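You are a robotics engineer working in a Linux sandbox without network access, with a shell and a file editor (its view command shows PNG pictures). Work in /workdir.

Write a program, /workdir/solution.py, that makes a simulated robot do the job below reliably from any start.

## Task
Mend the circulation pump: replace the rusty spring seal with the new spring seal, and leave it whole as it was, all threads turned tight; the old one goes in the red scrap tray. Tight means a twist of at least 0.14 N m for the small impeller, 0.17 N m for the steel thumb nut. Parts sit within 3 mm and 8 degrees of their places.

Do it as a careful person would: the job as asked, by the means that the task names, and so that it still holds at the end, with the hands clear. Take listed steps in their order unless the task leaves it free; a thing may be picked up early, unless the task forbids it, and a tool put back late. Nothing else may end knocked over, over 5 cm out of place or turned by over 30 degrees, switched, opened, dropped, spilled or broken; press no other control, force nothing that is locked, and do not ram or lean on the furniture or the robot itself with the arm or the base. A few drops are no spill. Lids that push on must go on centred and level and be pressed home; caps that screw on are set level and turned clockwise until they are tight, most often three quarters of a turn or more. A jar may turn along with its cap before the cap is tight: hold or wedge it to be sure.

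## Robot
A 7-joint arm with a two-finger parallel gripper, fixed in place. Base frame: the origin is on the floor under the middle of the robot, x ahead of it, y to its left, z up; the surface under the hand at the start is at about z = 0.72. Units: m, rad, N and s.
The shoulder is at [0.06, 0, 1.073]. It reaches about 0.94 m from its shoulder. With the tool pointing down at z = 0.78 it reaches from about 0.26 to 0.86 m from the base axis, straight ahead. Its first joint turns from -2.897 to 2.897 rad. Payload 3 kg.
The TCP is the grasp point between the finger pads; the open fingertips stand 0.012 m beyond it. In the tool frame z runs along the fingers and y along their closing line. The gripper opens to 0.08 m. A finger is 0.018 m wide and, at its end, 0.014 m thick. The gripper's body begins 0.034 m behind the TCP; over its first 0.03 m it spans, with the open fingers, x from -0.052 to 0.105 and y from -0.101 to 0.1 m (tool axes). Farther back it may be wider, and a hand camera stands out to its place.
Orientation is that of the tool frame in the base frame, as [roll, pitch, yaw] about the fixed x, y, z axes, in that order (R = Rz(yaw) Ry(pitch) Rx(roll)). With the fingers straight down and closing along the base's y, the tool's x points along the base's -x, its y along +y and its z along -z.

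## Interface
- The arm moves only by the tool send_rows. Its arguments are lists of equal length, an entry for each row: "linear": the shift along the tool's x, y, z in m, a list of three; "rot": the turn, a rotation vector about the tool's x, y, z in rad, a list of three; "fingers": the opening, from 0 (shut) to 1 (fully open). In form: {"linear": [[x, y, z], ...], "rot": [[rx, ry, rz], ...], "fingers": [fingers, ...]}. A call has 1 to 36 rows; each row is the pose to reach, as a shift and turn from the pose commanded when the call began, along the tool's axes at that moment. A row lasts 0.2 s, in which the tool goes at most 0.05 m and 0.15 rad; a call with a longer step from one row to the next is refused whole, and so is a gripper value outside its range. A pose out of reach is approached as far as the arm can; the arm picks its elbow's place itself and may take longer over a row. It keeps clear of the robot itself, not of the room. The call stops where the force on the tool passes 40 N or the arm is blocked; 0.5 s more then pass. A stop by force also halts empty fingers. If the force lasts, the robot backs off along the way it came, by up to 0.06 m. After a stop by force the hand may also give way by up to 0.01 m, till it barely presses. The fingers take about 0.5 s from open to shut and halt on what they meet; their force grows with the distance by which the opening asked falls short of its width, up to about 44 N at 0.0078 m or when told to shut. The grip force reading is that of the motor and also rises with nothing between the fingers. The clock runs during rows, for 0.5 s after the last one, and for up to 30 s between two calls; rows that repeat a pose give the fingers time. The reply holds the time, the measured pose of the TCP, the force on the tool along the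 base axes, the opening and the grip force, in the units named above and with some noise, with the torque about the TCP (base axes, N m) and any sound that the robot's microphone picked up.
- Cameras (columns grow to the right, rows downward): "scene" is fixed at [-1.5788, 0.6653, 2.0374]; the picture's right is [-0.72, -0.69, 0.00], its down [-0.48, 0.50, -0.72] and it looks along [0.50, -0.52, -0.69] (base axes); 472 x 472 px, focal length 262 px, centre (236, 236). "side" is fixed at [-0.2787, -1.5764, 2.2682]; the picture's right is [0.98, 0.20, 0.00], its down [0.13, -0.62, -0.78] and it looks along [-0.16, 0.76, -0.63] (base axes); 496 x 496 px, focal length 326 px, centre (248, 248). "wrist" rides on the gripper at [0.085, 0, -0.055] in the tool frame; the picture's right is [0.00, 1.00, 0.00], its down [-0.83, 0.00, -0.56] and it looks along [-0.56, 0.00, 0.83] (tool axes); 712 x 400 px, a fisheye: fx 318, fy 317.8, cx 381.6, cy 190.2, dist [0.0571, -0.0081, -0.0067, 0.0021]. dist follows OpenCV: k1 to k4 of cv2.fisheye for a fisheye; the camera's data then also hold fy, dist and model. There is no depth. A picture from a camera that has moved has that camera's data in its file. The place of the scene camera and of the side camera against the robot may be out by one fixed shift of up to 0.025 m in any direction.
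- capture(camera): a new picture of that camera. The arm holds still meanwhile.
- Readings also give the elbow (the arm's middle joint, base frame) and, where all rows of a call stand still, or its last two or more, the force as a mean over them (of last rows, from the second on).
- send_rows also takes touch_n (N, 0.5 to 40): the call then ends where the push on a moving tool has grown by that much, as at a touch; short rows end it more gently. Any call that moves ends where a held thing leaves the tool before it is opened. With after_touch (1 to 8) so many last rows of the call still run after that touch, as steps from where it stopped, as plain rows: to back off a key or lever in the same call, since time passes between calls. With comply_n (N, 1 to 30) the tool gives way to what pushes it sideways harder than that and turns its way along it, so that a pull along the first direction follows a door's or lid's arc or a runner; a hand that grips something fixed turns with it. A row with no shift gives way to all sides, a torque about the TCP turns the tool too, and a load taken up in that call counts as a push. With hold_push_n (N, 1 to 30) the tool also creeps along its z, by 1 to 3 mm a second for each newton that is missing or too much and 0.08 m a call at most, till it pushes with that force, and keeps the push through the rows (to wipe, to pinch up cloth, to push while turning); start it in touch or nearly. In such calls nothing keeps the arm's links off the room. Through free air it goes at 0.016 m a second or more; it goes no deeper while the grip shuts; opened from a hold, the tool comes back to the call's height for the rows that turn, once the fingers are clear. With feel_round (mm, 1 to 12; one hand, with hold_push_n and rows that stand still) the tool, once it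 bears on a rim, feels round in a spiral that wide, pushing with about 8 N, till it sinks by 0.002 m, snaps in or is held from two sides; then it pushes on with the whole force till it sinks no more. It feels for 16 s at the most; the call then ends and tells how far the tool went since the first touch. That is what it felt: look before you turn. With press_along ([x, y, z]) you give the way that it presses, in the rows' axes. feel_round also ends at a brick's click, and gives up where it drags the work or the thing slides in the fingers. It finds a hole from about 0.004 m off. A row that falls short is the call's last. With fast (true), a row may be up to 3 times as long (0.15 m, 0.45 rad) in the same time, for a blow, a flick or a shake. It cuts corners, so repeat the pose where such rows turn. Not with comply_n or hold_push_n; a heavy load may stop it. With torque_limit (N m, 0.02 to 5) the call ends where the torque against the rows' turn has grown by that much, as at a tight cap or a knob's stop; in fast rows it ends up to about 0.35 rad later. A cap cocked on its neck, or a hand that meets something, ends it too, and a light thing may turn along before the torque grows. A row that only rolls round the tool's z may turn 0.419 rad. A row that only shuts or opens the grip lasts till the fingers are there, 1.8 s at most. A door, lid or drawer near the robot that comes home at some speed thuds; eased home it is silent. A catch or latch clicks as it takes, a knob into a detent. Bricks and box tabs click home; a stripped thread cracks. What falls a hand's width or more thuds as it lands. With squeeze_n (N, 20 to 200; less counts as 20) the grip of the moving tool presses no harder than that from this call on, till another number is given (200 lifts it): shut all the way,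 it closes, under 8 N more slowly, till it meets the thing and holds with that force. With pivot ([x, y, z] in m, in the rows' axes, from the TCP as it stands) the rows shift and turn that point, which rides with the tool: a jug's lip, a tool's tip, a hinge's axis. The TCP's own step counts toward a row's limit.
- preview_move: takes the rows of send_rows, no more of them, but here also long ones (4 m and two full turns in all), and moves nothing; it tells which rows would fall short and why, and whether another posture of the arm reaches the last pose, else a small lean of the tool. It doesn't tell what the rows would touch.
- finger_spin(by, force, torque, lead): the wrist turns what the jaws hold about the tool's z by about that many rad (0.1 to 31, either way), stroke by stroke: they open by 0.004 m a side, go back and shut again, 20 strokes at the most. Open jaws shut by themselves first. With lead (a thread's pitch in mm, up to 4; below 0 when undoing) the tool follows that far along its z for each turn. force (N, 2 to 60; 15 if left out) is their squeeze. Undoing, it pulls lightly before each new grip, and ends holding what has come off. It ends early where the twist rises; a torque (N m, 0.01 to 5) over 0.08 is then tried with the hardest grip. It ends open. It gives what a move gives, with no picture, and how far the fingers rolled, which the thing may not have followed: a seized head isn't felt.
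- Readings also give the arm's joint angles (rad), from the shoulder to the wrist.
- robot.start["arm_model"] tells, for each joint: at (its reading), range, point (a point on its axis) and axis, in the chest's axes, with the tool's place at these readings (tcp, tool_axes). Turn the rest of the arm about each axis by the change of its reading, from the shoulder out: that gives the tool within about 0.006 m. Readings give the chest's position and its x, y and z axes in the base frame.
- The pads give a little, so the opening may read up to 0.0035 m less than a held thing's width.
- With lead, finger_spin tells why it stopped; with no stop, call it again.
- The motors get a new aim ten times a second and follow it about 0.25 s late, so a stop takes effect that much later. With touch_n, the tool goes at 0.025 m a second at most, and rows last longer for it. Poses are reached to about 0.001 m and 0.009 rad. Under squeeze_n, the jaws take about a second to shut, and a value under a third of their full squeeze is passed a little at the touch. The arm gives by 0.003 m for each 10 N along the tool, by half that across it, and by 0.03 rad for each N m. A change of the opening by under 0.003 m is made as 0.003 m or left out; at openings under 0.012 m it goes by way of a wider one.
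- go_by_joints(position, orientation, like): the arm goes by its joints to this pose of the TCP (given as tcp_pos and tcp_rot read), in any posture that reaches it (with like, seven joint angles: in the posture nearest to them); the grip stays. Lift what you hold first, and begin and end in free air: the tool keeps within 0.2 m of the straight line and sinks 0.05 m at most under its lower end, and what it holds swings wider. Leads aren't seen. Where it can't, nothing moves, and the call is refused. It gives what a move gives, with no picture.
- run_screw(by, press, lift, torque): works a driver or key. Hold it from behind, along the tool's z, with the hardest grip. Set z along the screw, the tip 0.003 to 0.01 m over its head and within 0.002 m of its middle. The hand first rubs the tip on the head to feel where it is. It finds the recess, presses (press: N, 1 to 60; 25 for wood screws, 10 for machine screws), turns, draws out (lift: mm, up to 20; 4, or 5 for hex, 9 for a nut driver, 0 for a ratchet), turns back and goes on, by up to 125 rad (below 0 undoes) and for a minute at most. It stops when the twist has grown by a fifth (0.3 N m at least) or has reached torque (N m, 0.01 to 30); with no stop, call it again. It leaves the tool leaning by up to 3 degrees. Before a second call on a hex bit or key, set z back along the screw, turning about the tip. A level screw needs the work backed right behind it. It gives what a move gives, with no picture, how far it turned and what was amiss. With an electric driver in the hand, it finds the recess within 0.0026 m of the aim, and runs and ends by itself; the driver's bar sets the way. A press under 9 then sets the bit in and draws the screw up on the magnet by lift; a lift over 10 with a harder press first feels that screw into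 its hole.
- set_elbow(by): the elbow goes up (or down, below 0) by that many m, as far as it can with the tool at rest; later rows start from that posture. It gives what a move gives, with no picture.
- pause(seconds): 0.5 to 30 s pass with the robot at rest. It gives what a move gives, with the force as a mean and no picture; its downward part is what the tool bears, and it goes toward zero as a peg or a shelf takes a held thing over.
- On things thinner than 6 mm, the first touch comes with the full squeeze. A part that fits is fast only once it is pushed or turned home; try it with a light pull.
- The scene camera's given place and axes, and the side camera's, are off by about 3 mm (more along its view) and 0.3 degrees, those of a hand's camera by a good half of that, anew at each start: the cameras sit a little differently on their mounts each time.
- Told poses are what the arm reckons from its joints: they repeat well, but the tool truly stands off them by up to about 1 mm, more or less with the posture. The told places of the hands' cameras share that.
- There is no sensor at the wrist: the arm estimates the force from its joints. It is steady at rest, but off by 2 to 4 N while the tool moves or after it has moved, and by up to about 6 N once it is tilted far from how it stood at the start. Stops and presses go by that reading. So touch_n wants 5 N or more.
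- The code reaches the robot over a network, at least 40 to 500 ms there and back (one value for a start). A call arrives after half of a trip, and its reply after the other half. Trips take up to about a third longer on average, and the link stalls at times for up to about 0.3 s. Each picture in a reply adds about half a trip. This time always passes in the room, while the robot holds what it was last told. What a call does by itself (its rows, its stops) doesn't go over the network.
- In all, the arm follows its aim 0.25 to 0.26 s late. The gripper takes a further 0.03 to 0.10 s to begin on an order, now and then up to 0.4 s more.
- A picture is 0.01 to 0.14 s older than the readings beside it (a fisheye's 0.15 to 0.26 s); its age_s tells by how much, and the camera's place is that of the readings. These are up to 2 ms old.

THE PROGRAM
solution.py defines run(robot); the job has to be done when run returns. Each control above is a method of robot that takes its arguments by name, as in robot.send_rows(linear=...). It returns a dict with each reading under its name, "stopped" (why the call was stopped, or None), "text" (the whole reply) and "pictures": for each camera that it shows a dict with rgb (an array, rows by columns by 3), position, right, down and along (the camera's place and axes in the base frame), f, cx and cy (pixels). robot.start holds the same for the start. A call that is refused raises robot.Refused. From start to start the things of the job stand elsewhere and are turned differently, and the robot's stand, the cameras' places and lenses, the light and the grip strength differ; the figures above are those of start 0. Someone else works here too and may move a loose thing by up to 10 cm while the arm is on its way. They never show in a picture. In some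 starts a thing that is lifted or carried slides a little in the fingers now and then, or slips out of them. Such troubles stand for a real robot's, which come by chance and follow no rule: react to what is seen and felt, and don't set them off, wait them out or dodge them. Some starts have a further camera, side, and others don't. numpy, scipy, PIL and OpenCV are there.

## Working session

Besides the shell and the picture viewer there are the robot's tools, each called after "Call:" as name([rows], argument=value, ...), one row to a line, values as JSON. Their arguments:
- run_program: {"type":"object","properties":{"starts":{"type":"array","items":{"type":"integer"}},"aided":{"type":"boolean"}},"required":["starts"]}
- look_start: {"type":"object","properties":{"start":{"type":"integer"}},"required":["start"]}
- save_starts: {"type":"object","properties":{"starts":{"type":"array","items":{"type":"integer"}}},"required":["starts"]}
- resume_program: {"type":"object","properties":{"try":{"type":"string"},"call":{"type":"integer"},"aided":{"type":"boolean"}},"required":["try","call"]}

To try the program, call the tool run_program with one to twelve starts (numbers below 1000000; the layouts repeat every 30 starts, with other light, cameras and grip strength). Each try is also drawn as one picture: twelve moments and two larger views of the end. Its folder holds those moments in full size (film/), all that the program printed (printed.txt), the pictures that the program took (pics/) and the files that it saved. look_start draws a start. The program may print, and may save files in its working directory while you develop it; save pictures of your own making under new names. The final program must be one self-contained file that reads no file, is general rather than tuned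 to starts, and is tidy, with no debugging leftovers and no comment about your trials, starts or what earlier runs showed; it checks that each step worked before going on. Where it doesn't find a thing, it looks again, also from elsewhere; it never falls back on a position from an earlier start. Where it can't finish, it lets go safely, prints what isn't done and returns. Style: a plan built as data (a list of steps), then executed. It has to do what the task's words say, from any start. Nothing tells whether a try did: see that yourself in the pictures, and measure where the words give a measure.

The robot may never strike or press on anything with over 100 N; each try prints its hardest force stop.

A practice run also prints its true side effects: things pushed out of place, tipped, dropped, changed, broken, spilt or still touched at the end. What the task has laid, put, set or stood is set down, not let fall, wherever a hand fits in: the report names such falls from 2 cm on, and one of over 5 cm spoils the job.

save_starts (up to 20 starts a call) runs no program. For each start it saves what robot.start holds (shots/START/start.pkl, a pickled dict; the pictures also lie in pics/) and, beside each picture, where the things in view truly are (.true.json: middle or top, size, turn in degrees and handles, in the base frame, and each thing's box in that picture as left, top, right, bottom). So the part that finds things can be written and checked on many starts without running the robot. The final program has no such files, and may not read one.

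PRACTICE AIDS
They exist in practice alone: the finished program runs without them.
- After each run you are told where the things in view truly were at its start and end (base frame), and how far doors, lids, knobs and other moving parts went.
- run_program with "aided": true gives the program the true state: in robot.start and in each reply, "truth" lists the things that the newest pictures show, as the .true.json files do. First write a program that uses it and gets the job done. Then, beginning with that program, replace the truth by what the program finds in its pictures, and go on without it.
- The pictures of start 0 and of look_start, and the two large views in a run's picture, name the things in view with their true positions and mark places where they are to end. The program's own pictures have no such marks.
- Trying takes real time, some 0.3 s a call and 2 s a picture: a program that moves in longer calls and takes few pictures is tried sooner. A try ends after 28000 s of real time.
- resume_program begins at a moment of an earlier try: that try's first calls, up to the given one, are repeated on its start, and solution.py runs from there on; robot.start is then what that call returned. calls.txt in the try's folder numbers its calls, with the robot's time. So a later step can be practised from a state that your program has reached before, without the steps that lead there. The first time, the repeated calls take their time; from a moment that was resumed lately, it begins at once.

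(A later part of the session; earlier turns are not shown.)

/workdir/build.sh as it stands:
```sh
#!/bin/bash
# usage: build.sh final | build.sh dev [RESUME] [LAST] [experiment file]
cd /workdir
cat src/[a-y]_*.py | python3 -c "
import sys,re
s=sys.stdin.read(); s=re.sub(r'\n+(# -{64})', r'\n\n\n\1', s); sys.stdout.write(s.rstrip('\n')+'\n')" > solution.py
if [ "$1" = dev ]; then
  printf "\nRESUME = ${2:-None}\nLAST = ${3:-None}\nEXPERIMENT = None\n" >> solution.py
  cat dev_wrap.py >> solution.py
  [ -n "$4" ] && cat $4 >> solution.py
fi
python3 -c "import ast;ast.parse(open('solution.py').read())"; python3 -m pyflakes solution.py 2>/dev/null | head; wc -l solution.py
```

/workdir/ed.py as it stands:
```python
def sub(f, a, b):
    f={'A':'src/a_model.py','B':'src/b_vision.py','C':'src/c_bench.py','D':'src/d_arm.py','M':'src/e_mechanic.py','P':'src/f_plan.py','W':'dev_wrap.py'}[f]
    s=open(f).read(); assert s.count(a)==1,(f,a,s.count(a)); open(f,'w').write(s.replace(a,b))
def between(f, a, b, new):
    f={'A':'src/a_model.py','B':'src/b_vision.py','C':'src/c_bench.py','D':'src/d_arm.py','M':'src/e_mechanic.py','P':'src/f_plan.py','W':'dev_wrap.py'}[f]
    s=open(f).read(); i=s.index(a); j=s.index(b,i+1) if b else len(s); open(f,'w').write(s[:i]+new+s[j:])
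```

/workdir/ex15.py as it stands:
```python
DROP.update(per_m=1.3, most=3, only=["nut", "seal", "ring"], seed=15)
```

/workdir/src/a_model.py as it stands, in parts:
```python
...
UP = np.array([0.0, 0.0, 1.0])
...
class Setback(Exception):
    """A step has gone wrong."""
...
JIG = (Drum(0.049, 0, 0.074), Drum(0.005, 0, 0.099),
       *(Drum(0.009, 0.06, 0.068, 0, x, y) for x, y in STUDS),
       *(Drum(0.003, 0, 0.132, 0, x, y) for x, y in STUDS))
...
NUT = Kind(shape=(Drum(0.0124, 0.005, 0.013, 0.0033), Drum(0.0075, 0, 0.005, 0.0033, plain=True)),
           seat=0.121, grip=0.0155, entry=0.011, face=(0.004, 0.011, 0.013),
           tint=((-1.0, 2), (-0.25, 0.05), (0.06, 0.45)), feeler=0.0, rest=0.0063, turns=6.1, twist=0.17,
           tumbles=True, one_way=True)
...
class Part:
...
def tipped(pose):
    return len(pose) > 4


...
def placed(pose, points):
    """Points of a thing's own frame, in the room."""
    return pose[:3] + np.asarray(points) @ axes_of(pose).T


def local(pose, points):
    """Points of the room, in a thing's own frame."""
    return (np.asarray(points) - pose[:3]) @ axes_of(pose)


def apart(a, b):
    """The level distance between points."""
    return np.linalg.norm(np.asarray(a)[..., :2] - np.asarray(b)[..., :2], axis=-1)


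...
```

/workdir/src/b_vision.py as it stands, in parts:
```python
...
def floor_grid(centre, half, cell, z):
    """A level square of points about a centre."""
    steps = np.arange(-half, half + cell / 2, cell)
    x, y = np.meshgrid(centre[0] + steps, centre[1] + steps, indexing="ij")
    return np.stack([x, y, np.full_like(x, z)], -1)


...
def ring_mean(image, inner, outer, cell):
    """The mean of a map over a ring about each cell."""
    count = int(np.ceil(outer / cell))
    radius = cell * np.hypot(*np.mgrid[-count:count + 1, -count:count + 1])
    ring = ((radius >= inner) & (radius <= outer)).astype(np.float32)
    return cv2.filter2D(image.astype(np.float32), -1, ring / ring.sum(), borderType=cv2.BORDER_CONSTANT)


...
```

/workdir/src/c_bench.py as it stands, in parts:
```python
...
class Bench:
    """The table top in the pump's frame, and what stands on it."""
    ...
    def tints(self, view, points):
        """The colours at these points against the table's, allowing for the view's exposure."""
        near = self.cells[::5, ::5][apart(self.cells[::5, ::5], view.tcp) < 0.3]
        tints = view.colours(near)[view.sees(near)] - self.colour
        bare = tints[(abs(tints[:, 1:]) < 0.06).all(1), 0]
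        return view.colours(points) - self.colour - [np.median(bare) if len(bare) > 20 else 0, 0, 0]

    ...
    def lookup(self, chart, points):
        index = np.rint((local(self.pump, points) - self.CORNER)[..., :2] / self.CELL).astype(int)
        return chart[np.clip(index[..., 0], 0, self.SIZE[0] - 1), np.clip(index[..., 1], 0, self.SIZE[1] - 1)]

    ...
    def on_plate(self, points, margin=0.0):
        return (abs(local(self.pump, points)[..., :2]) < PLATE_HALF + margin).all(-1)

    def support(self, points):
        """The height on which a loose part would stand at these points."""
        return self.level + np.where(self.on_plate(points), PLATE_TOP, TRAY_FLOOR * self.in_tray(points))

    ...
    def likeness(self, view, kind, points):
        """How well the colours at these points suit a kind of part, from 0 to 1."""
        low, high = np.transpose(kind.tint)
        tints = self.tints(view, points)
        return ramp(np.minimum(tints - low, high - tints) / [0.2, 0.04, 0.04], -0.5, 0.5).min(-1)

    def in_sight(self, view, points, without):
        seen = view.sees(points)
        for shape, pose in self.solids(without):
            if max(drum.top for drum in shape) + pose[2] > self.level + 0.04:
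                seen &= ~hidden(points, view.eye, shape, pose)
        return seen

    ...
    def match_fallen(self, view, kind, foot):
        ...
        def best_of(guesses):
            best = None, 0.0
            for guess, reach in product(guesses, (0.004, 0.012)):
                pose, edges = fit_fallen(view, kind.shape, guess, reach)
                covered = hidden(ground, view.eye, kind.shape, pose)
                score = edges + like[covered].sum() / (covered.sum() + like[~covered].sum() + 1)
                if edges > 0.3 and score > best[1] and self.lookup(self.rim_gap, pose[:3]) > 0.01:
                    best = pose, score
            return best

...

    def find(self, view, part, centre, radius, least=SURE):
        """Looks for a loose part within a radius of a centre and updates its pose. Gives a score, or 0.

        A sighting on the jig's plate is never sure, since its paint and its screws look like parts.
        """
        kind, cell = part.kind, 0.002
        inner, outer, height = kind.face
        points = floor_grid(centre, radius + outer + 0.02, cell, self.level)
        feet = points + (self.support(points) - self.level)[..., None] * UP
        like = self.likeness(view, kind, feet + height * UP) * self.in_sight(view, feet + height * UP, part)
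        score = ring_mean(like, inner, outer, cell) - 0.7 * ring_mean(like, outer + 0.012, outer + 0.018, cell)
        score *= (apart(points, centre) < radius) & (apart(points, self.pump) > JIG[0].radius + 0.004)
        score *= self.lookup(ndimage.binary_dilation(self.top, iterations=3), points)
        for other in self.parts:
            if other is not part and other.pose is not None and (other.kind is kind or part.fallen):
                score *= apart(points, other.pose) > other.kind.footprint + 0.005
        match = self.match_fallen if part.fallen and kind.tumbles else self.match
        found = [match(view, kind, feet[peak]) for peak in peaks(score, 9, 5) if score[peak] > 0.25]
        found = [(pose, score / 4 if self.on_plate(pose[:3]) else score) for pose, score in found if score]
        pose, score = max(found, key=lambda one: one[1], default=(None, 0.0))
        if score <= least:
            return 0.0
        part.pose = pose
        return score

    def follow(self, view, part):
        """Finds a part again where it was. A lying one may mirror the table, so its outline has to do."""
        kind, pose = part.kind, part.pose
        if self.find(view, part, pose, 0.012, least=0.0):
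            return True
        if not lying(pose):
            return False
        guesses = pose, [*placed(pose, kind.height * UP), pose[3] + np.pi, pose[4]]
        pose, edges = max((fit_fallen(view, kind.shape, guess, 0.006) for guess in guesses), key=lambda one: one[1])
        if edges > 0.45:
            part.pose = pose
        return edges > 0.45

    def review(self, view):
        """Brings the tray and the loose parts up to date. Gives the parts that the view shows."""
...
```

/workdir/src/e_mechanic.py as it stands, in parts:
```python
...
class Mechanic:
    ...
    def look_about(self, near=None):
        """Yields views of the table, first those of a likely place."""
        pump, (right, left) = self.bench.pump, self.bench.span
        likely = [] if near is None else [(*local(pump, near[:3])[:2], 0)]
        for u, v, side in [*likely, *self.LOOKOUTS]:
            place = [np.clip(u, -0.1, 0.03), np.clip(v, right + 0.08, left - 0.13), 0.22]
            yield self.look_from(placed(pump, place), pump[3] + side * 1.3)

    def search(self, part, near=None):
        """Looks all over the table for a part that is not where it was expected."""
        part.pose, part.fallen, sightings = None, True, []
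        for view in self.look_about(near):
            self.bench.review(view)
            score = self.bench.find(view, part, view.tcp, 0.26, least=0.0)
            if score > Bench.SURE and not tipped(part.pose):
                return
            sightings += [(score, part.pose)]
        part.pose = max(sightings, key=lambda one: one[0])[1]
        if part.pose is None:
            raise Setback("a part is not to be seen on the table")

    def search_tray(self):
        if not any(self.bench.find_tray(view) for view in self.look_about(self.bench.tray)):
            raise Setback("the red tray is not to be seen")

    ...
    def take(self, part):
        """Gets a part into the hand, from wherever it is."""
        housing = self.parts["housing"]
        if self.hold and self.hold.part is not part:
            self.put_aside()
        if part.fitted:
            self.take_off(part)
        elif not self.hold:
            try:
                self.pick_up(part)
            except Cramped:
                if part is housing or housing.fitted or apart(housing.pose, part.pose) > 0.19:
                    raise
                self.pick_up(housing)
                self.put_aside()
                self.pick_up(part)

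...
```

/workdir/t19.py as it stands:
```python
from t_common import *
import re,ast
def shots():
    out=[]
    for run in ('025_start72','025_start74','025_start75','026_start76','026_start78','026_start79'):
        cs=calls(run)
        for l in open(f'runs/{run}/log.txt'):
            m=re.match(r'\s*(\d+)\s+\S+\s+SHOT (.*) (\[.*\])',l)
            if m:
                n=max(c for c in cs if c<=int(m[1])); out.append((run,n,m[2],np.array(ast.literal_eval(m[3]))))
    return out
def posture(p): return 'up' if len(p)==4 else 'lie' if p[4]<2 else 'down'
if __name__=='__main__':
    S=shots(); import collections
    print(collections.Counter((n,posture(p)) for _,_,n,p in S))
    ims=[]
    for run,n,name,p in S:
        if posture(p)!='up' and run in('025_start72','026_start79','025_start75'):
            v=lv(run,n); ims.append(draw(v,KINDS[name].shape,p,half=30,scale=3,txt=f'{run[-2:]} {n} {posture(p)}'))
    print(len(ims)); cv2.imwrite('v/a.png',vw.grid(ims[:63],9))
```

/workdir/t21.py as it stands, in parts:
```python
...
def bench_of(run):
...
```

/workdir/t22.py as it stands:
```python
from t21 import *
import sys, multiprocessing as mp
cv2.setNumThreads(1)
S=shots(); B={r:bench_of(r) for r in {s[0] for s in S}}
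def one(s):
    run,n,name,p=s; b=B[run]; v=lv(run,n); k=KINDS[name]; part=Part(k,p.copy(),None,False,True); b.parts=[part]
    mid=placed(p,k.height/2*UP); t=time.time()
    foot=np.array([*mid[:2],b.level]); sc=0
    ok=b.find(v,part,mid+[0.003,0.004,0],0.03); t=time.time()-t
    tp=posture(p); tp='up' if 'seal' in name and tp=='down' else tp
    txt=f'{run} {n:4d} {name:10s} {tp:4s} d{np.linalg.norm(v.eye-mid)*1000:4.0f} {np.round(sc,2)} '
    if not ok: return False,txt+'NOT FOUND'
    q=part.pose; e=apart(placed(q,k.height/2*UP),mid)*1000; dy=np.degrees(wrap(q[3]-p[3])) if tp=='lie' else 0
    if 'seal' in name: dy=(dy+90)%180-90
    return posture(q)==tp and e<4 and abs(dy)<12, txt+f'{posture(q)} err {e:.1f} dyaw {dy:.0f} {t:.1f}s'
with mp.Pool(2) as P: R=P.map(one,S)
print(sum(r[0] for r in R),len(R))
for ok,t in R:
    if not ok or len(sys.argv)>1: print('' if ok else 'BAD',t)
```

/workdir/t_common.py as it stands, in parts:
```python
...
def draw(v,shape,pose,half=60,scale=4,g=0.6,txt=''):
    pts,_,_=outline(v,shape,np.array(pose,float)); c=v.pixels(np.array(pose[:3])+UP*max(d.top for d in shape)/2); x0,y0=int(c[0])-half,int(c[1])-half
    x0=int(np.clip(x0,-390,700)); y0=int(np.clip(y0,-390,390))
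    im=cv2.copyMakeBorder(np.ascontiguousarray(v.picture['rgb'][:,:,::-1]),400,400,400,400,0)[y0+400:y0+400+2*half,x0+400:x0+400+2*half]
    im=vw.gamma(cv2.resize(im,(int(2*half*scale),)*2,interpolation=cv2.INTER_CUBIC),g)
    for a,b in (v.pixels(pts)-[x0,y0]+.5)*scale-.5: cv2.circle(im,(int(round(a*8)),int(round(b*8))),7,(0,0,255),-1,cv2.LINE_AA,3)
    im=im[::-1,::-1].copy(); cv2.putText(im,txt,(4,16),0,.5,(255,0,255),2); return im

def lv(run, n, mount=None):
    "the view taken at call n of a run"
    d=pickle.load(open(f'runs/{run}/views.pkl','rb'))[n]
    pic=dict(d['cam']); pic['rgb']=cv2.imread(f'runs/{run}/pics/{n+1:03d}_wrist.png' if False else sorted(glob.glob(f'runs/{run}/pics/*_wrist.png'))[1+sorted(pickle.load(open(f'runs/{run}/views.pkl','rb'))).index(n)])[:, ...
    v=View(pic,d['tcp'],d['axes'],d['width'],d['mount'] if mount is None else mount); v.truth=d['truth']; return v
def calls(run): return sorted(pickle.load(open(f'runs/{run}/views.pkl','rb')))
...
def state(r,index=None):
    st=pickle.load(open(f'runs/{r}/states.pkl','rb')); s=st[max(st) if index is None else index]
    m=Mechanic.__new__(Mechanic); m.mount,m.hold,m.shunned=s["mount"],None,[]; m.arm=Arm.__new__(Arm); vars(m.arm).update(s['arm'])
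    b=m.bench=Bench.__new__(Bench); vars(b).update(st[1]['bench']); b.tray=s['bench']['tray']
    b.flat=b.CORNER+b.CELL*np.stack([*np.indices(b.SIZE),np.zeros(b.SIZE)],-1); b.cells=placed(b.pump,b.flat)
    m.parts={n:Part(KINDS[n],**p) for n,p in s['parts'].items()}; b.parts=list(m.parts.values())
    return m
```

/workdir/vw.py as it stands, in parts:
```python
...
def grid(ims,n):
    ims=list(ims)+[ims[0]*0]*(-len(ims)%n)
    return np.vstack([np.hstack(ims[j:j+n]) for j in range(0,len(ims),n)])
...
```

Call:
run_program(starts=[86,87,88,89,51,52], aided=true)

```text
start 86: the program ran to its end; ended at 1834 s after 712 calls; force stops 0; side effects: none; picture: runs/030_start86/film.png
truly, at the start (base frame, m): small pump housing middle [0.588, 0.206, 0.828], turned -45.0 degrees; steel thumb nut middle [0.631, 0.25, 0.847], turned -45.0 degrees; steel thumb nut middle [0.533, 0.219, 0.847], turned -45.0 degrees; steel thumb nut middle [0.601, 0.151, 0.847], turned -45.0 degrees; red scrap tray top [0.382, 0.474, 0.724], turned -106.0 degrees
truly, at the end (base frame, m): small pump housing middle [0.588, 0.206, 0.828], turned -45.0 degrees; steel thumb nut middle [0.517, 0.344, 0.726], turned 114.0 degrees; red scrap tray top [0.382, 0.474, 0.724], turned -106.0 degrees; red scrap tray middle [0.382, 0.474, 0.735], turned -106.0 degrees; pump leaflet middle [0.589, 0.569, 0.853], turned -42.0 degrees
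new seal ([-28, 238], 90) -> ([80, -117], 0) 53 calls
left nut ([88, -169], 90) -> ([57, 136], 0) 53 calls
new seal ([-85, 179], 90) -> ([69, -129], 0) 51 calls
left nut ([200, -45], 90) -> ([44, 147], 0) 65 calls
left nut ([-106, 199], 90) -> ([44, 160], 0) 51 calls
new seal ([-70, 109], 90) -> ([68, -129], 0) 50 calls
left nut ([-24, 240], 90) -> ([44, 147], 0) 103 calls

start 87: the program ran to its end; ended at 1255 s after 515 calls; force stops 0; side effects: none; picture: runs/030_start87/film.png
truly, at the start (base frame, m): new spring seal middle [0.374, 0.549, 0.728], turned 97.0 degrees; small pump housing middle [0.659, 0.347, 0.828], turned -45.0 degrees; steel thumb nut middle [0.702, 0.391, 0.847], turned -45.0 degrees; steel thumb nut middle [0.604, 0.36, 0.847], turned -45.0 degrees; steel thumb nut middle [0.671, 0.293, 0.847], turned -45.0 degrees; red scrap tray top [0.503, 0.498, 0.724], turned -112.0 degrees
truly, at the end (base frame, m): new spring seal middle [0.562, 0.444, 0.728], turned 97.0 degrees; small pump housing middle [0.659, 0.347, 0.828], turned -45.0 degrees; steel thumb nut middle [0.426, 0.528, 0.726], turned -177.0 degrees; red scrap tray top [0.503, 0.498, 0.724], turned -112.0 degrees; red scrap tray middle [0.503, 0.498, 0.735], turned -112.0 degrees; pump leaflet middle [0.738, 0.642, 0.853], turned -39.0 degrees
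new seal could not tip: there is no room for the hand
new seal ([12, 137], 0) -> ([-3, 135], 0) 19 calls
left nut ([-53, -130], 90) -> ([-52, 280], 0) 58 calls
new seal could not tip: there is no room for the hand
new seal ([21, 148], 0) -> ([20, 136], 0) 20 calls
left nut ([-39, 420], 90) -> ([-52, 280], 0) 56 calls
left nut ([-14, -132], 90) -> ([-40, 291], 0) 52 calls
new seal could not tip: there is no room for the hand
new seal ([21, 148], 0) -> ([-3, 137], 0) 20 calls
left nut ([-96, -99], 180) -> ([-40, 292], 0) 66 calls

start 88: the program ran to its end; ended at 1128 s after 489 calls; force stops 0; side effects: none; picture: runs/030_start88/film.png
truly, at the start (base frame, m): new spring seal middle [0.335, 0.514, 0.728], turned -156.0 degrees; small pump housing middle [0.482, 0.312, 0.828], turned -45.0 degrees; small impeller middle [0.484, 0.315, 0.823], turned -45.0 degrees; steel thumb nut middle [0.525, 0.356, 0.847], turned -45.0 degrees; steel thumb nut middle [0.427, 0.325, 0.847], turned -45.0 degrees; steel thumb nut middle [0.494, 0.258, 0.847], turned -45.0 degrees; red scrap tray top [0.177, 0.541, 0.724], turned 147.0 degrees
truly, at the end (base frame, m): new spring seal middle [0.342, 0.382, 0.728], turned 73.0 degrees; small pump housing middle [0.482, 0.312, 0.828], turned -45.0 degrees; small impeller middle [0.484, 0.315, 0.823], turned -45.0 degrees; steel thumb nut middle [0.525, 0.356, 0.847], turned -45.0 degrees; steel thumb nut middle [0.665, 0.357, 0.733], turned 15.0 degrees; steel thumb nut middle [0.494, 0.258, 0.847], turned -45.0 degrees; red scrap tray top [0.177, 0.541, 0.724], turned 147.0 degrees; pump leaflet middle [0.467, 0.615, 0.853], turned -42.0 degrees; red scrap tray middle [0.177, 0.541, 0.735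], turned 147.0 degrees
new seal ([-81, 212], 90) -> ([-53, 135], 0) 51 calls
left nut ([73, -147], 90) -> ([7, 160], 0) 85 calls
new seal ([-72, 191], 90) -> ([-53, 148], 0) 49 calls
left nut ([54, 221], 180) -> ([8, 172], 0) 78 calls
again left nut: there is no room for the hand
again left nut: there is no room for the hand
again left nut: there is no room for the hand
again left nut: there is no room for the hand
again left nut: there is no room for the hand
left nut ([157, -99], 90) -> there is no room for the hand 19 calls

start 89: the program ran to its end; ended at 1514 s after 606 calls; force stops 0; side effects: none; picture: runs/030_start89/film.png
truly, at the start (base frame, m): new spring seal middle [0.487, 0.293, 0.728], turned -153.0 degrees; small pump housing middle [0.623, 0.241, 0.828], turned -45.0 degrees; steel thumb nut middle [0.569, 0.254, 0.847], turned -45.0 degrees; steel thumb nut middle [0.636, 0.187, 0.847], turned -45.0 degrees; red scrap tray top [0.477, 0.511, 0.724], turned 10.0 degrees
truly, at the end (base frame, m): new spring seal middle [0.493, 0.302, 0.728], turned -20.0 degrees; small pump housing middle [0.623, 0.241, 0.828], turned -45.0 degrees; steel thumb nut middle [0.544, 0.372, 0.726], turned 50.0 degrees; red scrap tray top [0.477, 0.511, 0.724], turned 10.0 degrees; red scrap tray middle [0.477, 0.511, 0.735], turned 10.0 degrees; pump leaflet middle [0.666, 0.59, 0.853], turned -45.0 degrees
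new seal ([8, -167], 90) -> ([-52, 137], 0) 50 calls
left nut ([5, -171], 90) -> ([20, 148], 0) 50 calls
new seal ([-105, -126], 90) -> ([-52, 135], 0) 51 calls
left nut ([-88, 172], 180) -> ([20, 148], 0) 71 calls
left nut ([111, -134], 90) -> ([8, 160], 0) 50 calls
new seal ([-69, 234], 90) -> ([-52, 135], 0) 49 calls
left nut could not tip: the part has left the fingers
left nut ([15, 187], 0) -> ([33, 148], 0) 19 calls

start 51: the program ran to its end; ended at 1662 s after 696 calls; force stops 0; side effects: none; picture: runs/030_start51/film.png
truly, at the start (base frame, m): new spring seal middle [0.517, 0.46, 0.728], turned 151.0 degrees; small pump housing middle [0.588, 0.277, 0.828], turned -45.0 degrees; steel thumb nut middle [0.631, 0.32, 0.847], turned -45.0 degrees; steel thumb nut middle [0.533, 0.289, 0.847], turned -45.0 degrees; steel thumb nut middle [0.601, 0.222, 0.847], turned -45.0 degrees; red scrap tray top [0.268, 0.51, 0.724], turned 105.0 degrees
truly, at the end (base frame, m): new spring seal middle [0.456, 0.339, 0.728], turned 102.0 degrees; small pump housing middle [0.588, 0.277, 0.828], turned -45.0 degrees; steel thumb nut middle [0.508, 0.407, 0.726], turned 68.0 degrees; red scrap tray top [0.268, 0.51, 0.724], turned 105.0 degrees; pump leaflet middle [0.665, 0.602, 0.853], turned -45.0 degrees; red scrap tray middle [0.268, 0.51, 0.735], turned 105.0 degrees
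new seal ([-70, -177], 90) -> ([-52, 135], 0) 52 calls
left nut could not tip: the part has left the fingers
left nut ([80, 245], 180) -> ([20, 148], 0) 60 calls
new seal ([-57, 148], 90) -> ([-50, 135], 0) 49 calls
left nut ([47, 192], 180) -> ([20, 148], 0) 70 calls
left nut ([89, -178], 90) -> ([19, 148], 0) 50 calls
new seal ([-34, -159], 90) -> ([-52, 137], 0) 51 calls
again left nut: the part has left the fingers
left nut ([69, -176], 180) -> ([32, 148], 0) 79 calls

start 52: the program ran to its end; ended at 417 s after 168 calls; force stops 0; side effects: none; picture: runs/030_start52/film.png
truly, at the start (base frame, m): new spring seal middle [0.43, 0.404, 0.728], turned 98.0 degrees; small pump housing middle [0.588, 0.277, 0.828], turned -45.0 degrees; small impeller middle [0.59, 0.279, 0.823], turned -45.0 degrees; steel thumb nut middle [0.631, 0.32, 0.847], turned -45.0 degrees; steel thumb nut middle [0.533, 0.289, 0.847], turned -45.0 degrees; steel thumb nut middle [0.601, 0.222, 0.847], turned -45.0 degrees; red scrap tray top [0.384, 0.566, 0.724], turned -51.0 degrees
truly, at the end (base frame, m): new spring seal middle [0.482, 0.38, 0.728], turned 102.0 degrees; small pump housing middle [0.588, 0.277, 0.828], turned -45.0 degrees; small impeller middle [0.59, 0.279, 0.823], turned -45.0 degrees; steel thumb nut middle [0.631, 0.32, 0.847], turned -45.0 degrees; steel thumb nut middle [0.633, 0.151, 0.733], turned -158.0 degrees; steel thumb nut middle [0.601, 0.222, 0.847], turned -45.0 degrees; red scrap tray top [0.384, 0.566, 0.724], turned -51.0 degrees; red scrap tray middle [0.384, 0.566, 0.735], turned -51.0 degrees; pump leaflet middle [0.682, 0.524, 0.853], turned -42.0 degrees
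new seal ([-34, 120], 90) -> ([-5, 147], 0) 50 calls
again left nut: there is no room for the hand
again left nut: there is no room for the hand
again left nut: there is no room for the hand
again left nut: there is no room for the hand
again left nut: there is no room for the hand
left nut ([-61, -121], 90) -> there is no room for the hand 18 calls
```

```bash
cd /workdir; cp -r src src_030; f() { grep -vE "^ *[0-9]+ +[0-9.]+ +(\. |picture|> (review|choose_hand))" runs/030_start$1/log.txt | sed -E 's/ +/ /g; s/new seal \[[^;]*yaw [-0-9.]*;? ?//' | grep -v "< review $" | cut -c1-130; }; f 88 | tail -22 | head -9;  f 52 | tail -22 | head -9; grep -c "blocked\|out of reach" runs/030_*/log.txt
```

```text
 461 998.3 < choose_hand uv [152.0,-104.0,0.0] yaw 60 tilt 28
 470 1016.7 < review left nut [161.2,-90.7,12.4][290. 90.] est-true [-2.9,8.5,17.8] tilt 90 yaw 15.0
 470 1016.7 ==== right left nut ([157, -99], 90)
 470 1016.7 > search left nut
 485 1102.2 < search [-59.1,52.9,7.0][0.] est-true [-89.1,52.4,-113.6] tilt 0 yaw -45.0
 485 1102.2 > pick_up left nut
 485 1102.2 < choose_hand uv [-59.1,52.9,7.0] yaw 156 tilt -52
 489 1128.1 < review left nut [-72.0,-2.1,19.4][44. 90.] est-true [-59.2,4.5,-101.2] tilt 0 yaw -45.0
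 489 1128.1 !! choose_hand: Cramped there is no room for the hand
 150 340.8 > search left nut
 157 372.3 < review left nut [-58.5,-114.3,12.4][292. 90.] est-true [-3.3,6.7,14.7] tilt 90 yaw -158.0
 161 395.1 < search [-149.0,128.3,0.0][0.] est-true [-207.1,42.7,-120.7] tilt 0 yaw -45.0
 161 395.1 > pick_up left nut
 161 395.1 < choose_hand uv [-149.0,128.3,0.0] yaw -68 tilt 0
 164 405.8 < review left nut [-2.0,148.2,12.4][203. 90.] est-true [-147.6,62.9,-108.3] tilt 0 yaw -45.0
 164 405.8 < choose_hand uv [-8.1,150.6,0.0] yaw -26 tilt 14
 168 416.6 < review left nut [-75.4,27.6,12.4][54. 90.] est-true [-83.8,23.8,-108.3] tilt 0 yaw -45.0
 168 416.6 !! choose_hand: Cramped there is no room for the hand
runs/030_start51/log.txt:0
runs/030_start52/log.txt:0
runs/030_start86/log.txt:0
runs/030_start87/log.txt:0
runs/030_start88/log.txt:0
runs/030_start89/log.txt:0
```

```bash
cd /workdir; cat > t34.py <<'EOF'
from t21 import *
run='030_start88'; b=bench_of(run); ims=[]; mid=np.array([0.665,0.357,0.733])
for n in [c for c in calls(run) if 470<=c<=485]:
    v=lv(run,n)
    p=Part(NUT,np.array([*mid,0]),None,False,True); b.parts=[p]
    s=b.find(v,p,mid,0.02,0); p.pose=np.array([*mid,0]) if p.pose is None else p.pose
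    print(n,round(s,2),apart(v.tcp,mid).round(2),b.in_sight(v,mid[None],p),b.tints(v,mid[None]+0.006*UP).round(2))
    ims.append(draw(v,NUT.shape,p.pose,half=60,scale=2.6,txt=f'{n} {s:.2f}'))
cv2.imwrite('v/a.png',vw.grid(ims,4))
EOF
python3 t34.py
```

```text
470 1.12 0.01 [ True] [[-0.57 -0.04  0.05]]
473 1.19 0.14 [ True] [[-0.09 -0.08  0.16]]
475 0.0 0.31 [ True] [[-0.05 -0.08  0.17]]
477 1.22 0.18 [ True] [[ 0.16 -0.09  0.18]]
479 1.1 0.49 [ True] [[ 0.   -0.09  0.18]]
481 0.0 0.24 [False] [[-0.03 -0.08  0.18]]
483 1.16 0.14 [ True] [[-0.03 -0.09  0.18]]
485 0.0 0.26 [False] [[ 0.09 -0.1   0.2 ]]
```

View /workdir/v/a.png

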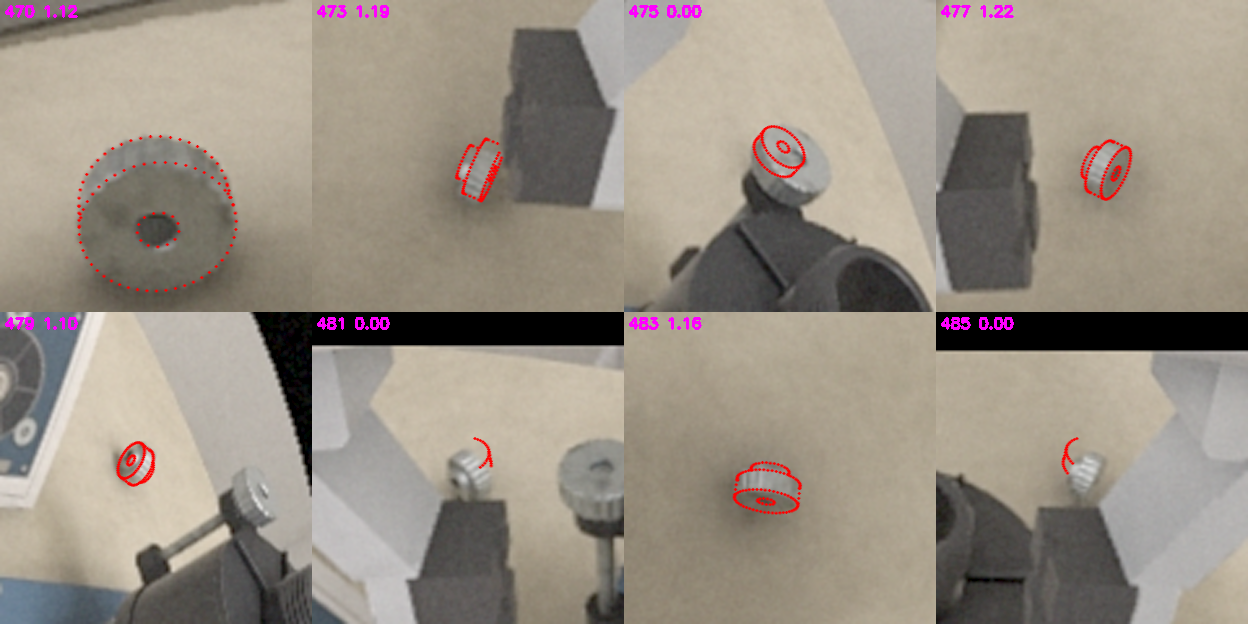

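```bash
cd /workdir; cat > t37.py <<'EOF'
from t21 import *
run='030_start88'; b=bench_of(run); mid=np.array([0.665,0.357,0.733])
old=peaks
def peaks(score,size,count):
    P=old(score,size,12); global PK; PK=[(p,score[p]) for p in P]; return P[:count]
import t_common; t_common.peaks=peaks
for n in (473,477,483):
    v=lv(run,n); p=Part(NUT,np.array([*mid,0]),None,False,True); b.parts=[p]
    s=b.find(v,p,v.tcp,0.26,0); G=floor_grid(v.tcp,0.26+0.011+0.02,0.002,b.level)
    print(n,s,[(tuple(np.round(local(b.pump,G[q])[:2]*1000).astype(int).tolist()),round(float(x),2)) for q,x in PK])
EOF
python3 t37.py
```

```text
473 0.16968901654429003 [((-53, 52), 0.93), ((-9, 84), 0.88), ((-58, -32), 0.77), ((-62, -10), 0.76), ((120, 16), 0.73), ((119, 48), 0.72), ((195, -215), 0.72), ((-124, -215), 0.7), ((160, -100), 0.7), ((-54, -61), 0.65), ((-21, -63), 0.63), ((61, -55), 0.62)]
477 0.0 [((-55, 54), 0.85), ((125, 26), 0.82), ((-66, 11), 0.78), ((-152, -104), 0.73), ((13, 122), 0.72), ((-66, -29), 0.72), ((40, 126), 0.71), ((-152, -160), 0.7), ((-149, -140), 0.7), ((62, -218), 0.68), ((160, -98), 0.67), ((-55, 136), 0.61)]
483 0.0 [((-68, 18), 0.82), ((3, -218), 0.81), ((-61, -31), 0.79), ((-99, 69), 0.77), ((-61, -14), 0.77), ((120, 81), 0.75), ((-144, -187), 0.74), ((-143, -119), 0.71), ((-61, -57), 0.71), ((-145, -55), 0.65), ((-152, -76), 0.64), ((159, -97), 0.63)]
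```

```bash
cd /workdir; python3 - <<'EOF'
from ed import *
between('C','    def find(self','    def follow(','''    def doubtful(self, part, points):
        """Where a sighting is never sure: the jig's plate, the floor and other parts may pass for a part."""
        doubt = self.on_plate(points, 0.006) | (self.lookup(self.rim_gap, points) < 0.007)
        for other in self.parts:
            if part.fallen and other is not part and other.pose is not None and not other.fitted:
                doubt |= apart(points, other.pose) < other.kind.footprint + 0.005
        return doubt

    def find(self, view, part, centre, radius, least=SURE):
        """Looks for a loose part within a radius of a centre and updates its pose. Gives a score, or 0."""
        kind, cell = part.kind, 0.002
        inner, outer, height = kind.face
        points = floor_grid(centre, radius + outer + 0.02, cell, self.level)
        feet = points + (self.support(points) - self.level)[..., None] * UP
        like = self.likeness(view, kind, feet + height * UP) * self.in_sight(view, feet + height * UP, part)
        score = ring_mean(like, inner, outer, cell) - 0.7 * ring_mean(like, outer + 0.012, outer + 0.018, cell)
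        score *= (apart(points, centre) < radius) & (apart(points, self.pump) > JIG[0].radius + 0.004)
        score *= self.lookup(ndimage.binary_dilation(self.top, iterations=3), points)
        score *= np.where(self.doubtful(part, points), 0.5, 1)
        for other in self.parts:
            if other is not part and other.pose is not None and other.kind is kind:
                score *= apart(points, other.pose) > kind.footprint + 0.005
        match, best = self.match_fallen if part.fallen and kind.tumbles else self.match, least
        for pose, rating in [match(view, kind, feet[peak]) for peak in peaks(score, 9, 6) if score[peak] > 0.25]:
            if rating and self.doubtful(part, placed(pose, kind.height / 2 * UP)):
                rating /= 4
            if rating > best:
                part.pose, best = pose, rating
        return best if best > least else 0.0

''')
sub('C',' and score > best[1] and self.lookup(self.rim_gap, pose[:3]) > 0.01:',' and score > best[1]:')
between('M','    def search(self','    def search_tray(','''    def search(self, part, near=None):
        """Looks all over the table for a part that is not where it was expected."""
        part.fallen, best, pose = True, 0.0, None
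        for view in self.look_about(near):
            part.pose = None
            self.bench.review(view)
            if score := self.bench.find(view, part, view.tcp, 0.26, least=best):
                best, pose = score, part.pose
            part.pose = pose
            if best > Bench.SURE and not tipped(pose):
                return
        if pose is None:
            raise Setback("a part is not to be seen on the table")

''')
sub('M','''                if part is housing or housing.fitted or apart(housing.pose, part.pose) > 0.19:
                    raise
''','''                if part is housing or housing.fitted or apart(housing.pose, part.pose) > 0.19:
                    self.search(part, part.pose)
                    raise
''')
EOF
export OMP_NUM_THREADS=1; python3 t37.py | cut -c1-200; timeout 270 python3 t22.py; grep -n "near" src/e_mechanic.py | head
```

```text
473 1.1888675160081876 [((-9, 84), 0.88), ((160, -100), 0.7), ((-53, 139), 0.55), ((111, 43), 0.49), ((-53, 52), 0.47), ((-82, 26), 0.46), ((-33, 103), 0.46), ((43, 85), 0.45), ((111, 26), 0.42), ((-5
477 1.2190752241999707 [((13, 122), 0.72), ((40, 126), 0.71), ((160, -98), 0.67), ((-55, 136), 0.61), ((103, 77), 0.61), ((111, 20), 0.57), ((-55, 54), 0.43), ((125, 26), 0.41), ((-66, 11), 0.39), ((-
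483 1.1530364396964998 [((-99, 69), 0.77), ((159, -97), 0.63), ((91, 108), 0.6), ((-75, 20), 0.47), ((-137, 85), 0.45), ((3, -218), 0.4), ((-61, -31), 0.39), ((-61, -14), 0.38), ((120, 81), 0.38), ((-
184 188
BAD 025_start74   58 new seal   lie  d 293 0 lie err 0.1 dyaw 13 1.1s
BAD 025_start75   58 new seal   lie  d 144 0 NOT FOUND
BAD 026_start79  439 rusty seal lie  d 297 0 up err 1.5 dyaw 0 1.2s
BAD 026_start79  482 rusty seal lie  d 298 0 up err 2.8 dyaw -61 1.1s
41:        """Looks from a place, or from as near to it as the arm reaches with ease."""
50:    def look_about(self, near=None):
53:        likely = [] if near is None else [(*local(pump, near[:3])[:2], 0)]
58:    def search(self, part, near=None):
61:        for view in self.look_about(near):
```

```bash
cd /workdir; cat > t38.py <<'EOF'
from t_common import *
out=[]
for f in sorted(glob.glob('runs/0[12]*_start*/states.pkl')):
    r=f.split('/')[1]
    if r<'018': continue
    try: m=state(r,1)
    except Exception as e: continue
    b=m.bench; p=m.parts['new seal']
    out.append((round(float(b.lookup(b.rim_gap,p.pose[:3]))*1000),r,np.round(local(b.pump,p.pose[:3])[:2]*1000).tolist(),bool(b.doubtful(p,p.pose[:3]))))
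print(len(out)); print(*sorted(out)[:10],sep='\n'); print([o for o in out if o[3]])
EOF
python3 t38.py
```

```text
39
(33, '023_start41', [-108.0, 157.0], False)
(36, '022_start23', [-102.0, 360.0], False)
(36, '023_start23', [-102.0, 360.0], False)
(45, '019_start7', [136.0, 138.0], False)
(48, '023_start37', [135.0, 139.0], False)
(55, '019_start8', [82.0, 184.0], False)
(56, '023_start38', [82.0, 183.0], False)
(60, '019_start25', [-81.0, 157.0], False)
(60, '022_start1', [-81.0, 231.0], False)
(60, '022_start6', [-83.0, 224.0], False)
[]
```

```bash
cd /workdir; ./build.sh dev None None ex15.py
```

```text
1596 solution.py
```

Call:
run_program(starts=[48,49,53,54,55,56,57,58], aided=true)

```text
start 48: the program ran to its end; ended at 1118 s after 568 calls; force stops 0; side effects: none; picture: runs/031_start48/film.png
truly, at the start (base frame, m): new spring seal middle [0.36, 0.473, 0.728], turned -115.0 degrees; small pump housing middle [0.553, 0.383, 0.828], turned -45.0 degrees; steel thumb nut middle [0.596, 0.426, 0.847], turned -45.0 degrees; steel thumb nut middle [0.498, 0.395, 0.847], turned -45.0 degrees; steel thumb nut middle [0.565, 0.328, 0.847], turned -45.0 degrees; red scrap tray top [0.387, 0.65, 0.724], turned -49.0 degrees
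truly, at the end (base frame, m): wear ring middle [0.555, 0.385, 0.832], turned -36.0 degrees; small pump housing middle [0.553, 0.383, 0.828], turned -45.0 degrees; small impeller middle [0.555, 0.385, 0.823], turned 5.0 degrees; steel thumb nut middle [0.596, 0.426, 0.847], turned 132.0 degrees; steel thumb nut middle [0.498, 0.395, 0.847], turned -157.0 degrees; steel thumb nut middle [0.565, 0.328, 0.847], turned 141.0 degrees; rusty spring seal middle [0.38, 0.644, 0.732], turned -45.0 degrees; red scrap tray top [0.387, 0.65, 0.724], turned -49.0 degrees; pump leaflet middle [0.605, 0.686, 0.853], turned -49.0 degrees; red scrap tray middle [0.387, 0.65, 0.735], turned -49.0 degrees
put on new seal: the part has left the fingers
put on wear ring: the part has left the fingers
put on left nut: the part has left the fingers
done, 1118 s, cpu 31

start 49: the program ran to its end; ended at 1425 s after 633 calls; force stops 0; side effects: none; picture: runs/031_start49/film.png
truly, at the start (base frame, m): new spring seal middle [0.386, 0.36, 0.728], turned -136.0 degrees; small pump housing middle [0.588, 0.277, 0.828], turned -45.0 degrees; steel thumb nut middle [0.631, 0.32, 0.847], turned -45.0 degrees; steel thumb nut middle [0.533, 0.289, 0.847], turned -45.0 degrees; steel thumb nut middle [0.601, 0.222, 0.847], turned -45.0 degrees; red scrap tray top [0.276, 0.58, 0.724], turned -45.0 degrees
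truly, at the end (base frame, m): wear ring middle [0.591, 0.279, 0.832], turned -45.0 degrees; small pump housing middle [0.589, 0.277, 0.828], turned -45.0 degrees; small impeller middle [0.59, 0.279, 0.823], turned -8.0 degrees; steel thumb nut middle [0.631, 0.32, 0.847], turned -124.0 degrees; steel thumb nut middle [0.533, 0.289, 0.847], turned -87.0 degrees; steel thumb nut middle [0.601, 0.222, 0.847], turned -7.0 degrees; rusty spring seal middle [0.283, 0.573, 0.732], turned 0.0 degrees; red scrap tray top [0.276, 0.58, 0.724], turned -45.0 degrees; pump leaflet middle [0.65, 0.611, 0.853], turned -43.0 degrees
park right nut: the part has left the fingers
park rear nut: the part has left the fingers
put on wear ring: the part has left the fingers
put on right nut: the part has left the fingers
done, 1425 s, cpu 210

start 53: the program ran to its end; ended at 1264 s after 558 calls; force stops 0; side effects: none; picture: runs/031_start53/film.png
truly, at the start (base frame, m): new spring seal middle [0.193, 0.602, 0.728], turned -154.0 degrees; small pump housing middle [0.517, 0.418, 0.828], turned -45.0 degrees; steel thumb nut middle [0.561, 0.462, 0.847], turned -45.0 degrees; steel thumb nut middle [0.463, 0.431, 0.847], turned -45.0 degrees; steel thumb nut middle [0.53, 0.364, 0.847], turned -45.0 degrees; red scrap tray top [0.329, 0.636, 0.724], turned -105.0 degrees
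truly, at the end (base frame, m): wear ring middle [0.52, 0.421, 0.832], turned -120.0 degrees; small pump housing middle [0.518, 0.418, 0.828], turned -45.0 degrees; small impeller middle [0.52, 0.421, 0.823], turned 9.0 degrees; steel thumb nut middle [0.561, 0.462, 0.847], turned 122.0 degrees; steel thumb nut middle [0.463, 0.431, 0.847], turned -114.0 degrees; steel thumb nut middle [0.53, 0.364, 0.847], turned 149.0 degrees; rusty spring seal middle [0.329, 0.636, 0.732], turned -111.0 degrees; red scrap tray top [0.329, 0.636, 0.724], turned -105.0 degrees; red scrap tray middle [0.329, 0.636, 0.735], turned -105.0 degrees; pump leaflet middle [0.499, 0.818, 0.853], turned -43.0 degrees
park left nut: the part has left the fingers
park wear ring: the part has left the fingers
scrap rusty seal: the part has left the fingers
done, 1263 s, cpu 70

start 54: the program ran to its end; ended at 1298 s after 612 calls; force stops 0; side effects: none; picture: runs/031_start54/film.png
truly, at the start (base frame, m): new spring seal middle [0.408, 0.409, 0.728], turned 59.0 degrees; small pump housing middle [0.588, 0.277, 0.828], turned -45.0 degrees; steel thumb nut middle [0.632, 0.32, 0.847], turned -45.0 degrees; steel thumb nut middle [0.533, 0.289, 0.847], turned -45.0 degrees; steel thumb nut middle [0.601, 0.222, 0.847], turned -45.0 degrees; red scrap tray top [0.477, 0.481, 0.724], turned -44.0 degrees
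truly, at the end (base frame, m): wear ring middle [0.59, 0.279, 0.832], turned -166.0 degrees; small pump housing middle [0.589, 0.277, 0.828], turned -45.0 degrees; small impeller middle [0.59, 0.279, 0.823], turned 11.0 degrees; steel thumb nut middle [0.632, 0.32, 0.847], turned 130.0 degrees; steel thumb nut middle [0.533, 0.289, 0.847], turned -75.0 degrees; steel thumb nut middle [0.601, 0.222, 0.847], turned 155.0 degrees; rusty spring seal middle [0.479, 0.483, 0.732], turned -45.0 degrees; red scrap tray top [0.478, 0.482, 0.724], turned -44.0 degrees; red scrap tray middle [0.478, 0.482, 0.735], turned -44.0 degrees; pump leaflet middle [0.629, 0.597, 0.853], turned -47.0 degrees
put on new seal: the part has left the fingers
put on new seal: the part has left the fingers
put on new seal: the part has left the fingers
done, 1298 s, cpu 60

start 55: the program ran to its end; ended at 1275 s after 534 calls; force stops 0; side effects: none; picture: runs/031_start55/film.png
truly, at the start (base frame, m): new spring seal middle [0.387, 0.509, 0.728], turned -124.0 degrees; small pump housing middle [0.553, 0.453, 0.828], turned -45.0 degrees; steel thumb nut middle [0.596, 0.497, 0.847], turned -45.0 degrees; steel thumb nut middle [0.498, 0.466, 0.847], turned -45.0 degrees; steel thumb nut middle [0.565, 0.399, 0.847], turned -45.0 degrees; red scrap tray top [0.417, 0.665, 0.724], turned -78.0 degrees
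truly, at the end (base frame, m): wear ring middle [0.556, 0.456, 0.832], turned -68.0 degrees; small pump housing middle [0.553, 0.454, 0.828], turned -45.0 degrees; small impeller middle [0.555, 0.456, 0.823], turned 22.0 degrees; steel thumb nut middle [0.596, 0.497, 0.847], turned -129.0 degrees; steel thumb nut middle [0.498, 0.466, 0.847], turned -88.0 degrees; steel thumb nut middle [0.565, 0.399, 0.847], turned 122.0 degrees; rusty spring seal middle [0.414, 0.675, 0.732], turned -45.0 degrees; red scrap tray top [0.413, 0.674, 0.724], turned -73.0 degrees; pump leaflet middle [0.642, 0.735, 0.853], turned -48.0 degrees; red scrap tray middle [0.413, 0.674, 0.735], turned -73.0 degrees
park left nut: the part has left the fingers
park wear ring: the part has left the fingers
put on new seal: the part has left the fingers
done, 1275 s, cpu 66

start 56: the program ran to its end; ended at 1251 s after 596 calls; force stops 1, the hardest at 40 N; side effects: none; picture: runs/031_start56/film.png
truly, at the start (base frame, m): new spring seal middle [0.65, 0.306, 0.728], turned -51.0 degrees; small pump housing middle [0.588, 0.206, 0.828], turned -45.0 degrees; steel thumb nut middle [0.631, 0.249, 0.847], turned -45.0 degrees; steel thumb nut middle [0.533, 0.219, 0.847], turned -45.0 degrees; steel thumb nut middle [0.601, 0.151, 0.847], turned -45.0 degrees; red scrap tray top [0.382, 0.474, 0.724], turned -107.0 degrees
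truly, at the end (base frame, m): wear ring middle [0.591, 0.209, 0.832], turned 133.0 degrees; small pump housing middle [0.588, 0.207, 0.828], turned -45.0 degrees; small impeller middle [0.59, 0.208, 0.823], turned -15.0 degrees; steel thumb nut middle [0.631, 0.249, 0.847], turned 127.0 degrees; steel thumb nut middle [0.533, 0.219, 0.847], turned -97.0 degrees; steel thumb nut middle [0.601, 0.151, 0.847], turned 173.0 degrees; rusty spring seal middle [0.383, 0.473, 0.732], turned -86.0 degrees; red scrap tray top [0.382, 0.474, 0.724], turned -107.0 degrees; pump leaflet middle [0.589, 0.569, 0.853], turned -42.0 degrees; red scrap tray middle [0.382, 0.474, 0.735], turned -107.0 degrees
park left nut: the part has left the fingers
park left nut: the part has left the fingers
park right nut: the part has left the fingers
put on housing: stopped in row 11: the force on the tool passed its limit at 40 N (the readings are from after the stop); the commanded pose is now the measured one
put on housing: the part has left the fingers
done, 1251 s, cpu 121

start 57: the program ran to its end; ended at 1525 s after 639 calls; force stops 0; side effects: none; picture: runs/031_start57/film.png
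truly, at the start (base frame, m): new spring seal middle [0.373, 0.549, 0.728], turned 97.0 degrees; small pump housing middle [0.659, 0.348, 0.828], turned -45.0 degrees; steel thumb nut middle [0.702, 0.391, 0.847], turned -45.0 degrees; steel thumb nut middle [0.604, 0.36, 0.847], turned -45.0 degrees; steel thumb nut middle [0.671, 0.293, 0.847], turned -45.0 degrees; red scrap tray top [0.503, 0.499, 0.724], turned -112.0 degrees; red scrap tray middle [0.503, 0.499, 0.735], turned -112.0 degrees
truly, at the end (base frame, m): wear ring middle [0.662, 0.35, 0.832], turned 67.0 degrees; small pump housing middle [0.659, 0.348, 0.828], turned -45.0 degrees; small impeller middle [0.661, 0.35, 0.823], turned -119.0 degrees; steel thumb nut middle [0.702, 0.391, 0.847], turned 149.0 degrees; steel thumb nut middle [0.604, 0.36, 0.847], turned -64.0 degrees; steel thumb nut middle [0.671, 0.293, 0.847], turned 149.0 degrees; rusty spring seal middle [0.508, 0.502, 0.732], turned -76.0 degrees; red scrap tray top [0.503, 0.499, 0.724], turned -112.0 degrees; red scrap tray middle [0.503, 0.499, 0.735], turned -112.0 degrees; pump leaflet middle [0.737, 0.642, 0.853], turned -39.0 degrees
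park wear ring: the part has left the fingers
put on new seal: the part has left the fingers
put on left nut: the part has left the fingers
done, 1524 s, cpu 49

start 58: the program ran to its end; ended at 1421 s after 610 calls; force stops 0; side effects: none; picture: runs/031_start58/film.png
truly, at the start (base frame, m): new spring seal middle [0.335, 0.514, 0.728], turned -156.0 degrees; small pump housing middle [0.482, 0.312, 0.828], turned -45.0 degrees; steel thumb nut middle [0.525, 0.356, 0.847], turned -45.0 degrees; steel thumb nut middle [0.427, 0.325, 0.847], turned -45.0 degrees; steel thumb nut middle [0.494, 0.257, 0.847], turned -45.0 degrees; red scrap tray top [0.178, 0.541, 0.724], turned 147.0 degrees; pump leaflet middle [0.467, 0.615, 0.853], turned -42.0 degrees; red scrap tray middle [0.178, 0.541, 0.735], turned 147.0 degrees
truly, at the end (base frame, m): wear ring middle [0.484, 0.315, 0.832], turned 138.0 degrees; small pump housing middle [0.482, 0.313, 0.828], turned -45.0 degrees; small impeller middle [0.484, 0.315, 0.823], turned 1.0 degrees; steel thumb nut middle [0.525, 0.356, 0.847], turned 137.0 degrees; steel thumb nut middle [0.427, 0.325, 0.847], turned 92.0 degrees; steel thumb nut middle [0.494, 0.257, 0.847], turned 1.0 degrees; rusty spring seal middle [0.177, 0.54, 0.732], turned 144.0 degrees; red scrap tray top [0.178, 0.541, 0.724], turned 147.0 degrees; pump leaflet middle [0.467, 0.615, 0.853], turned -42.0 degrees
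park right nut: the part has left the fingers
park rear nut: the part has left the fingers
scrap rusty seal: the part has left the fingers
done, 1421 s, cpu 258
```

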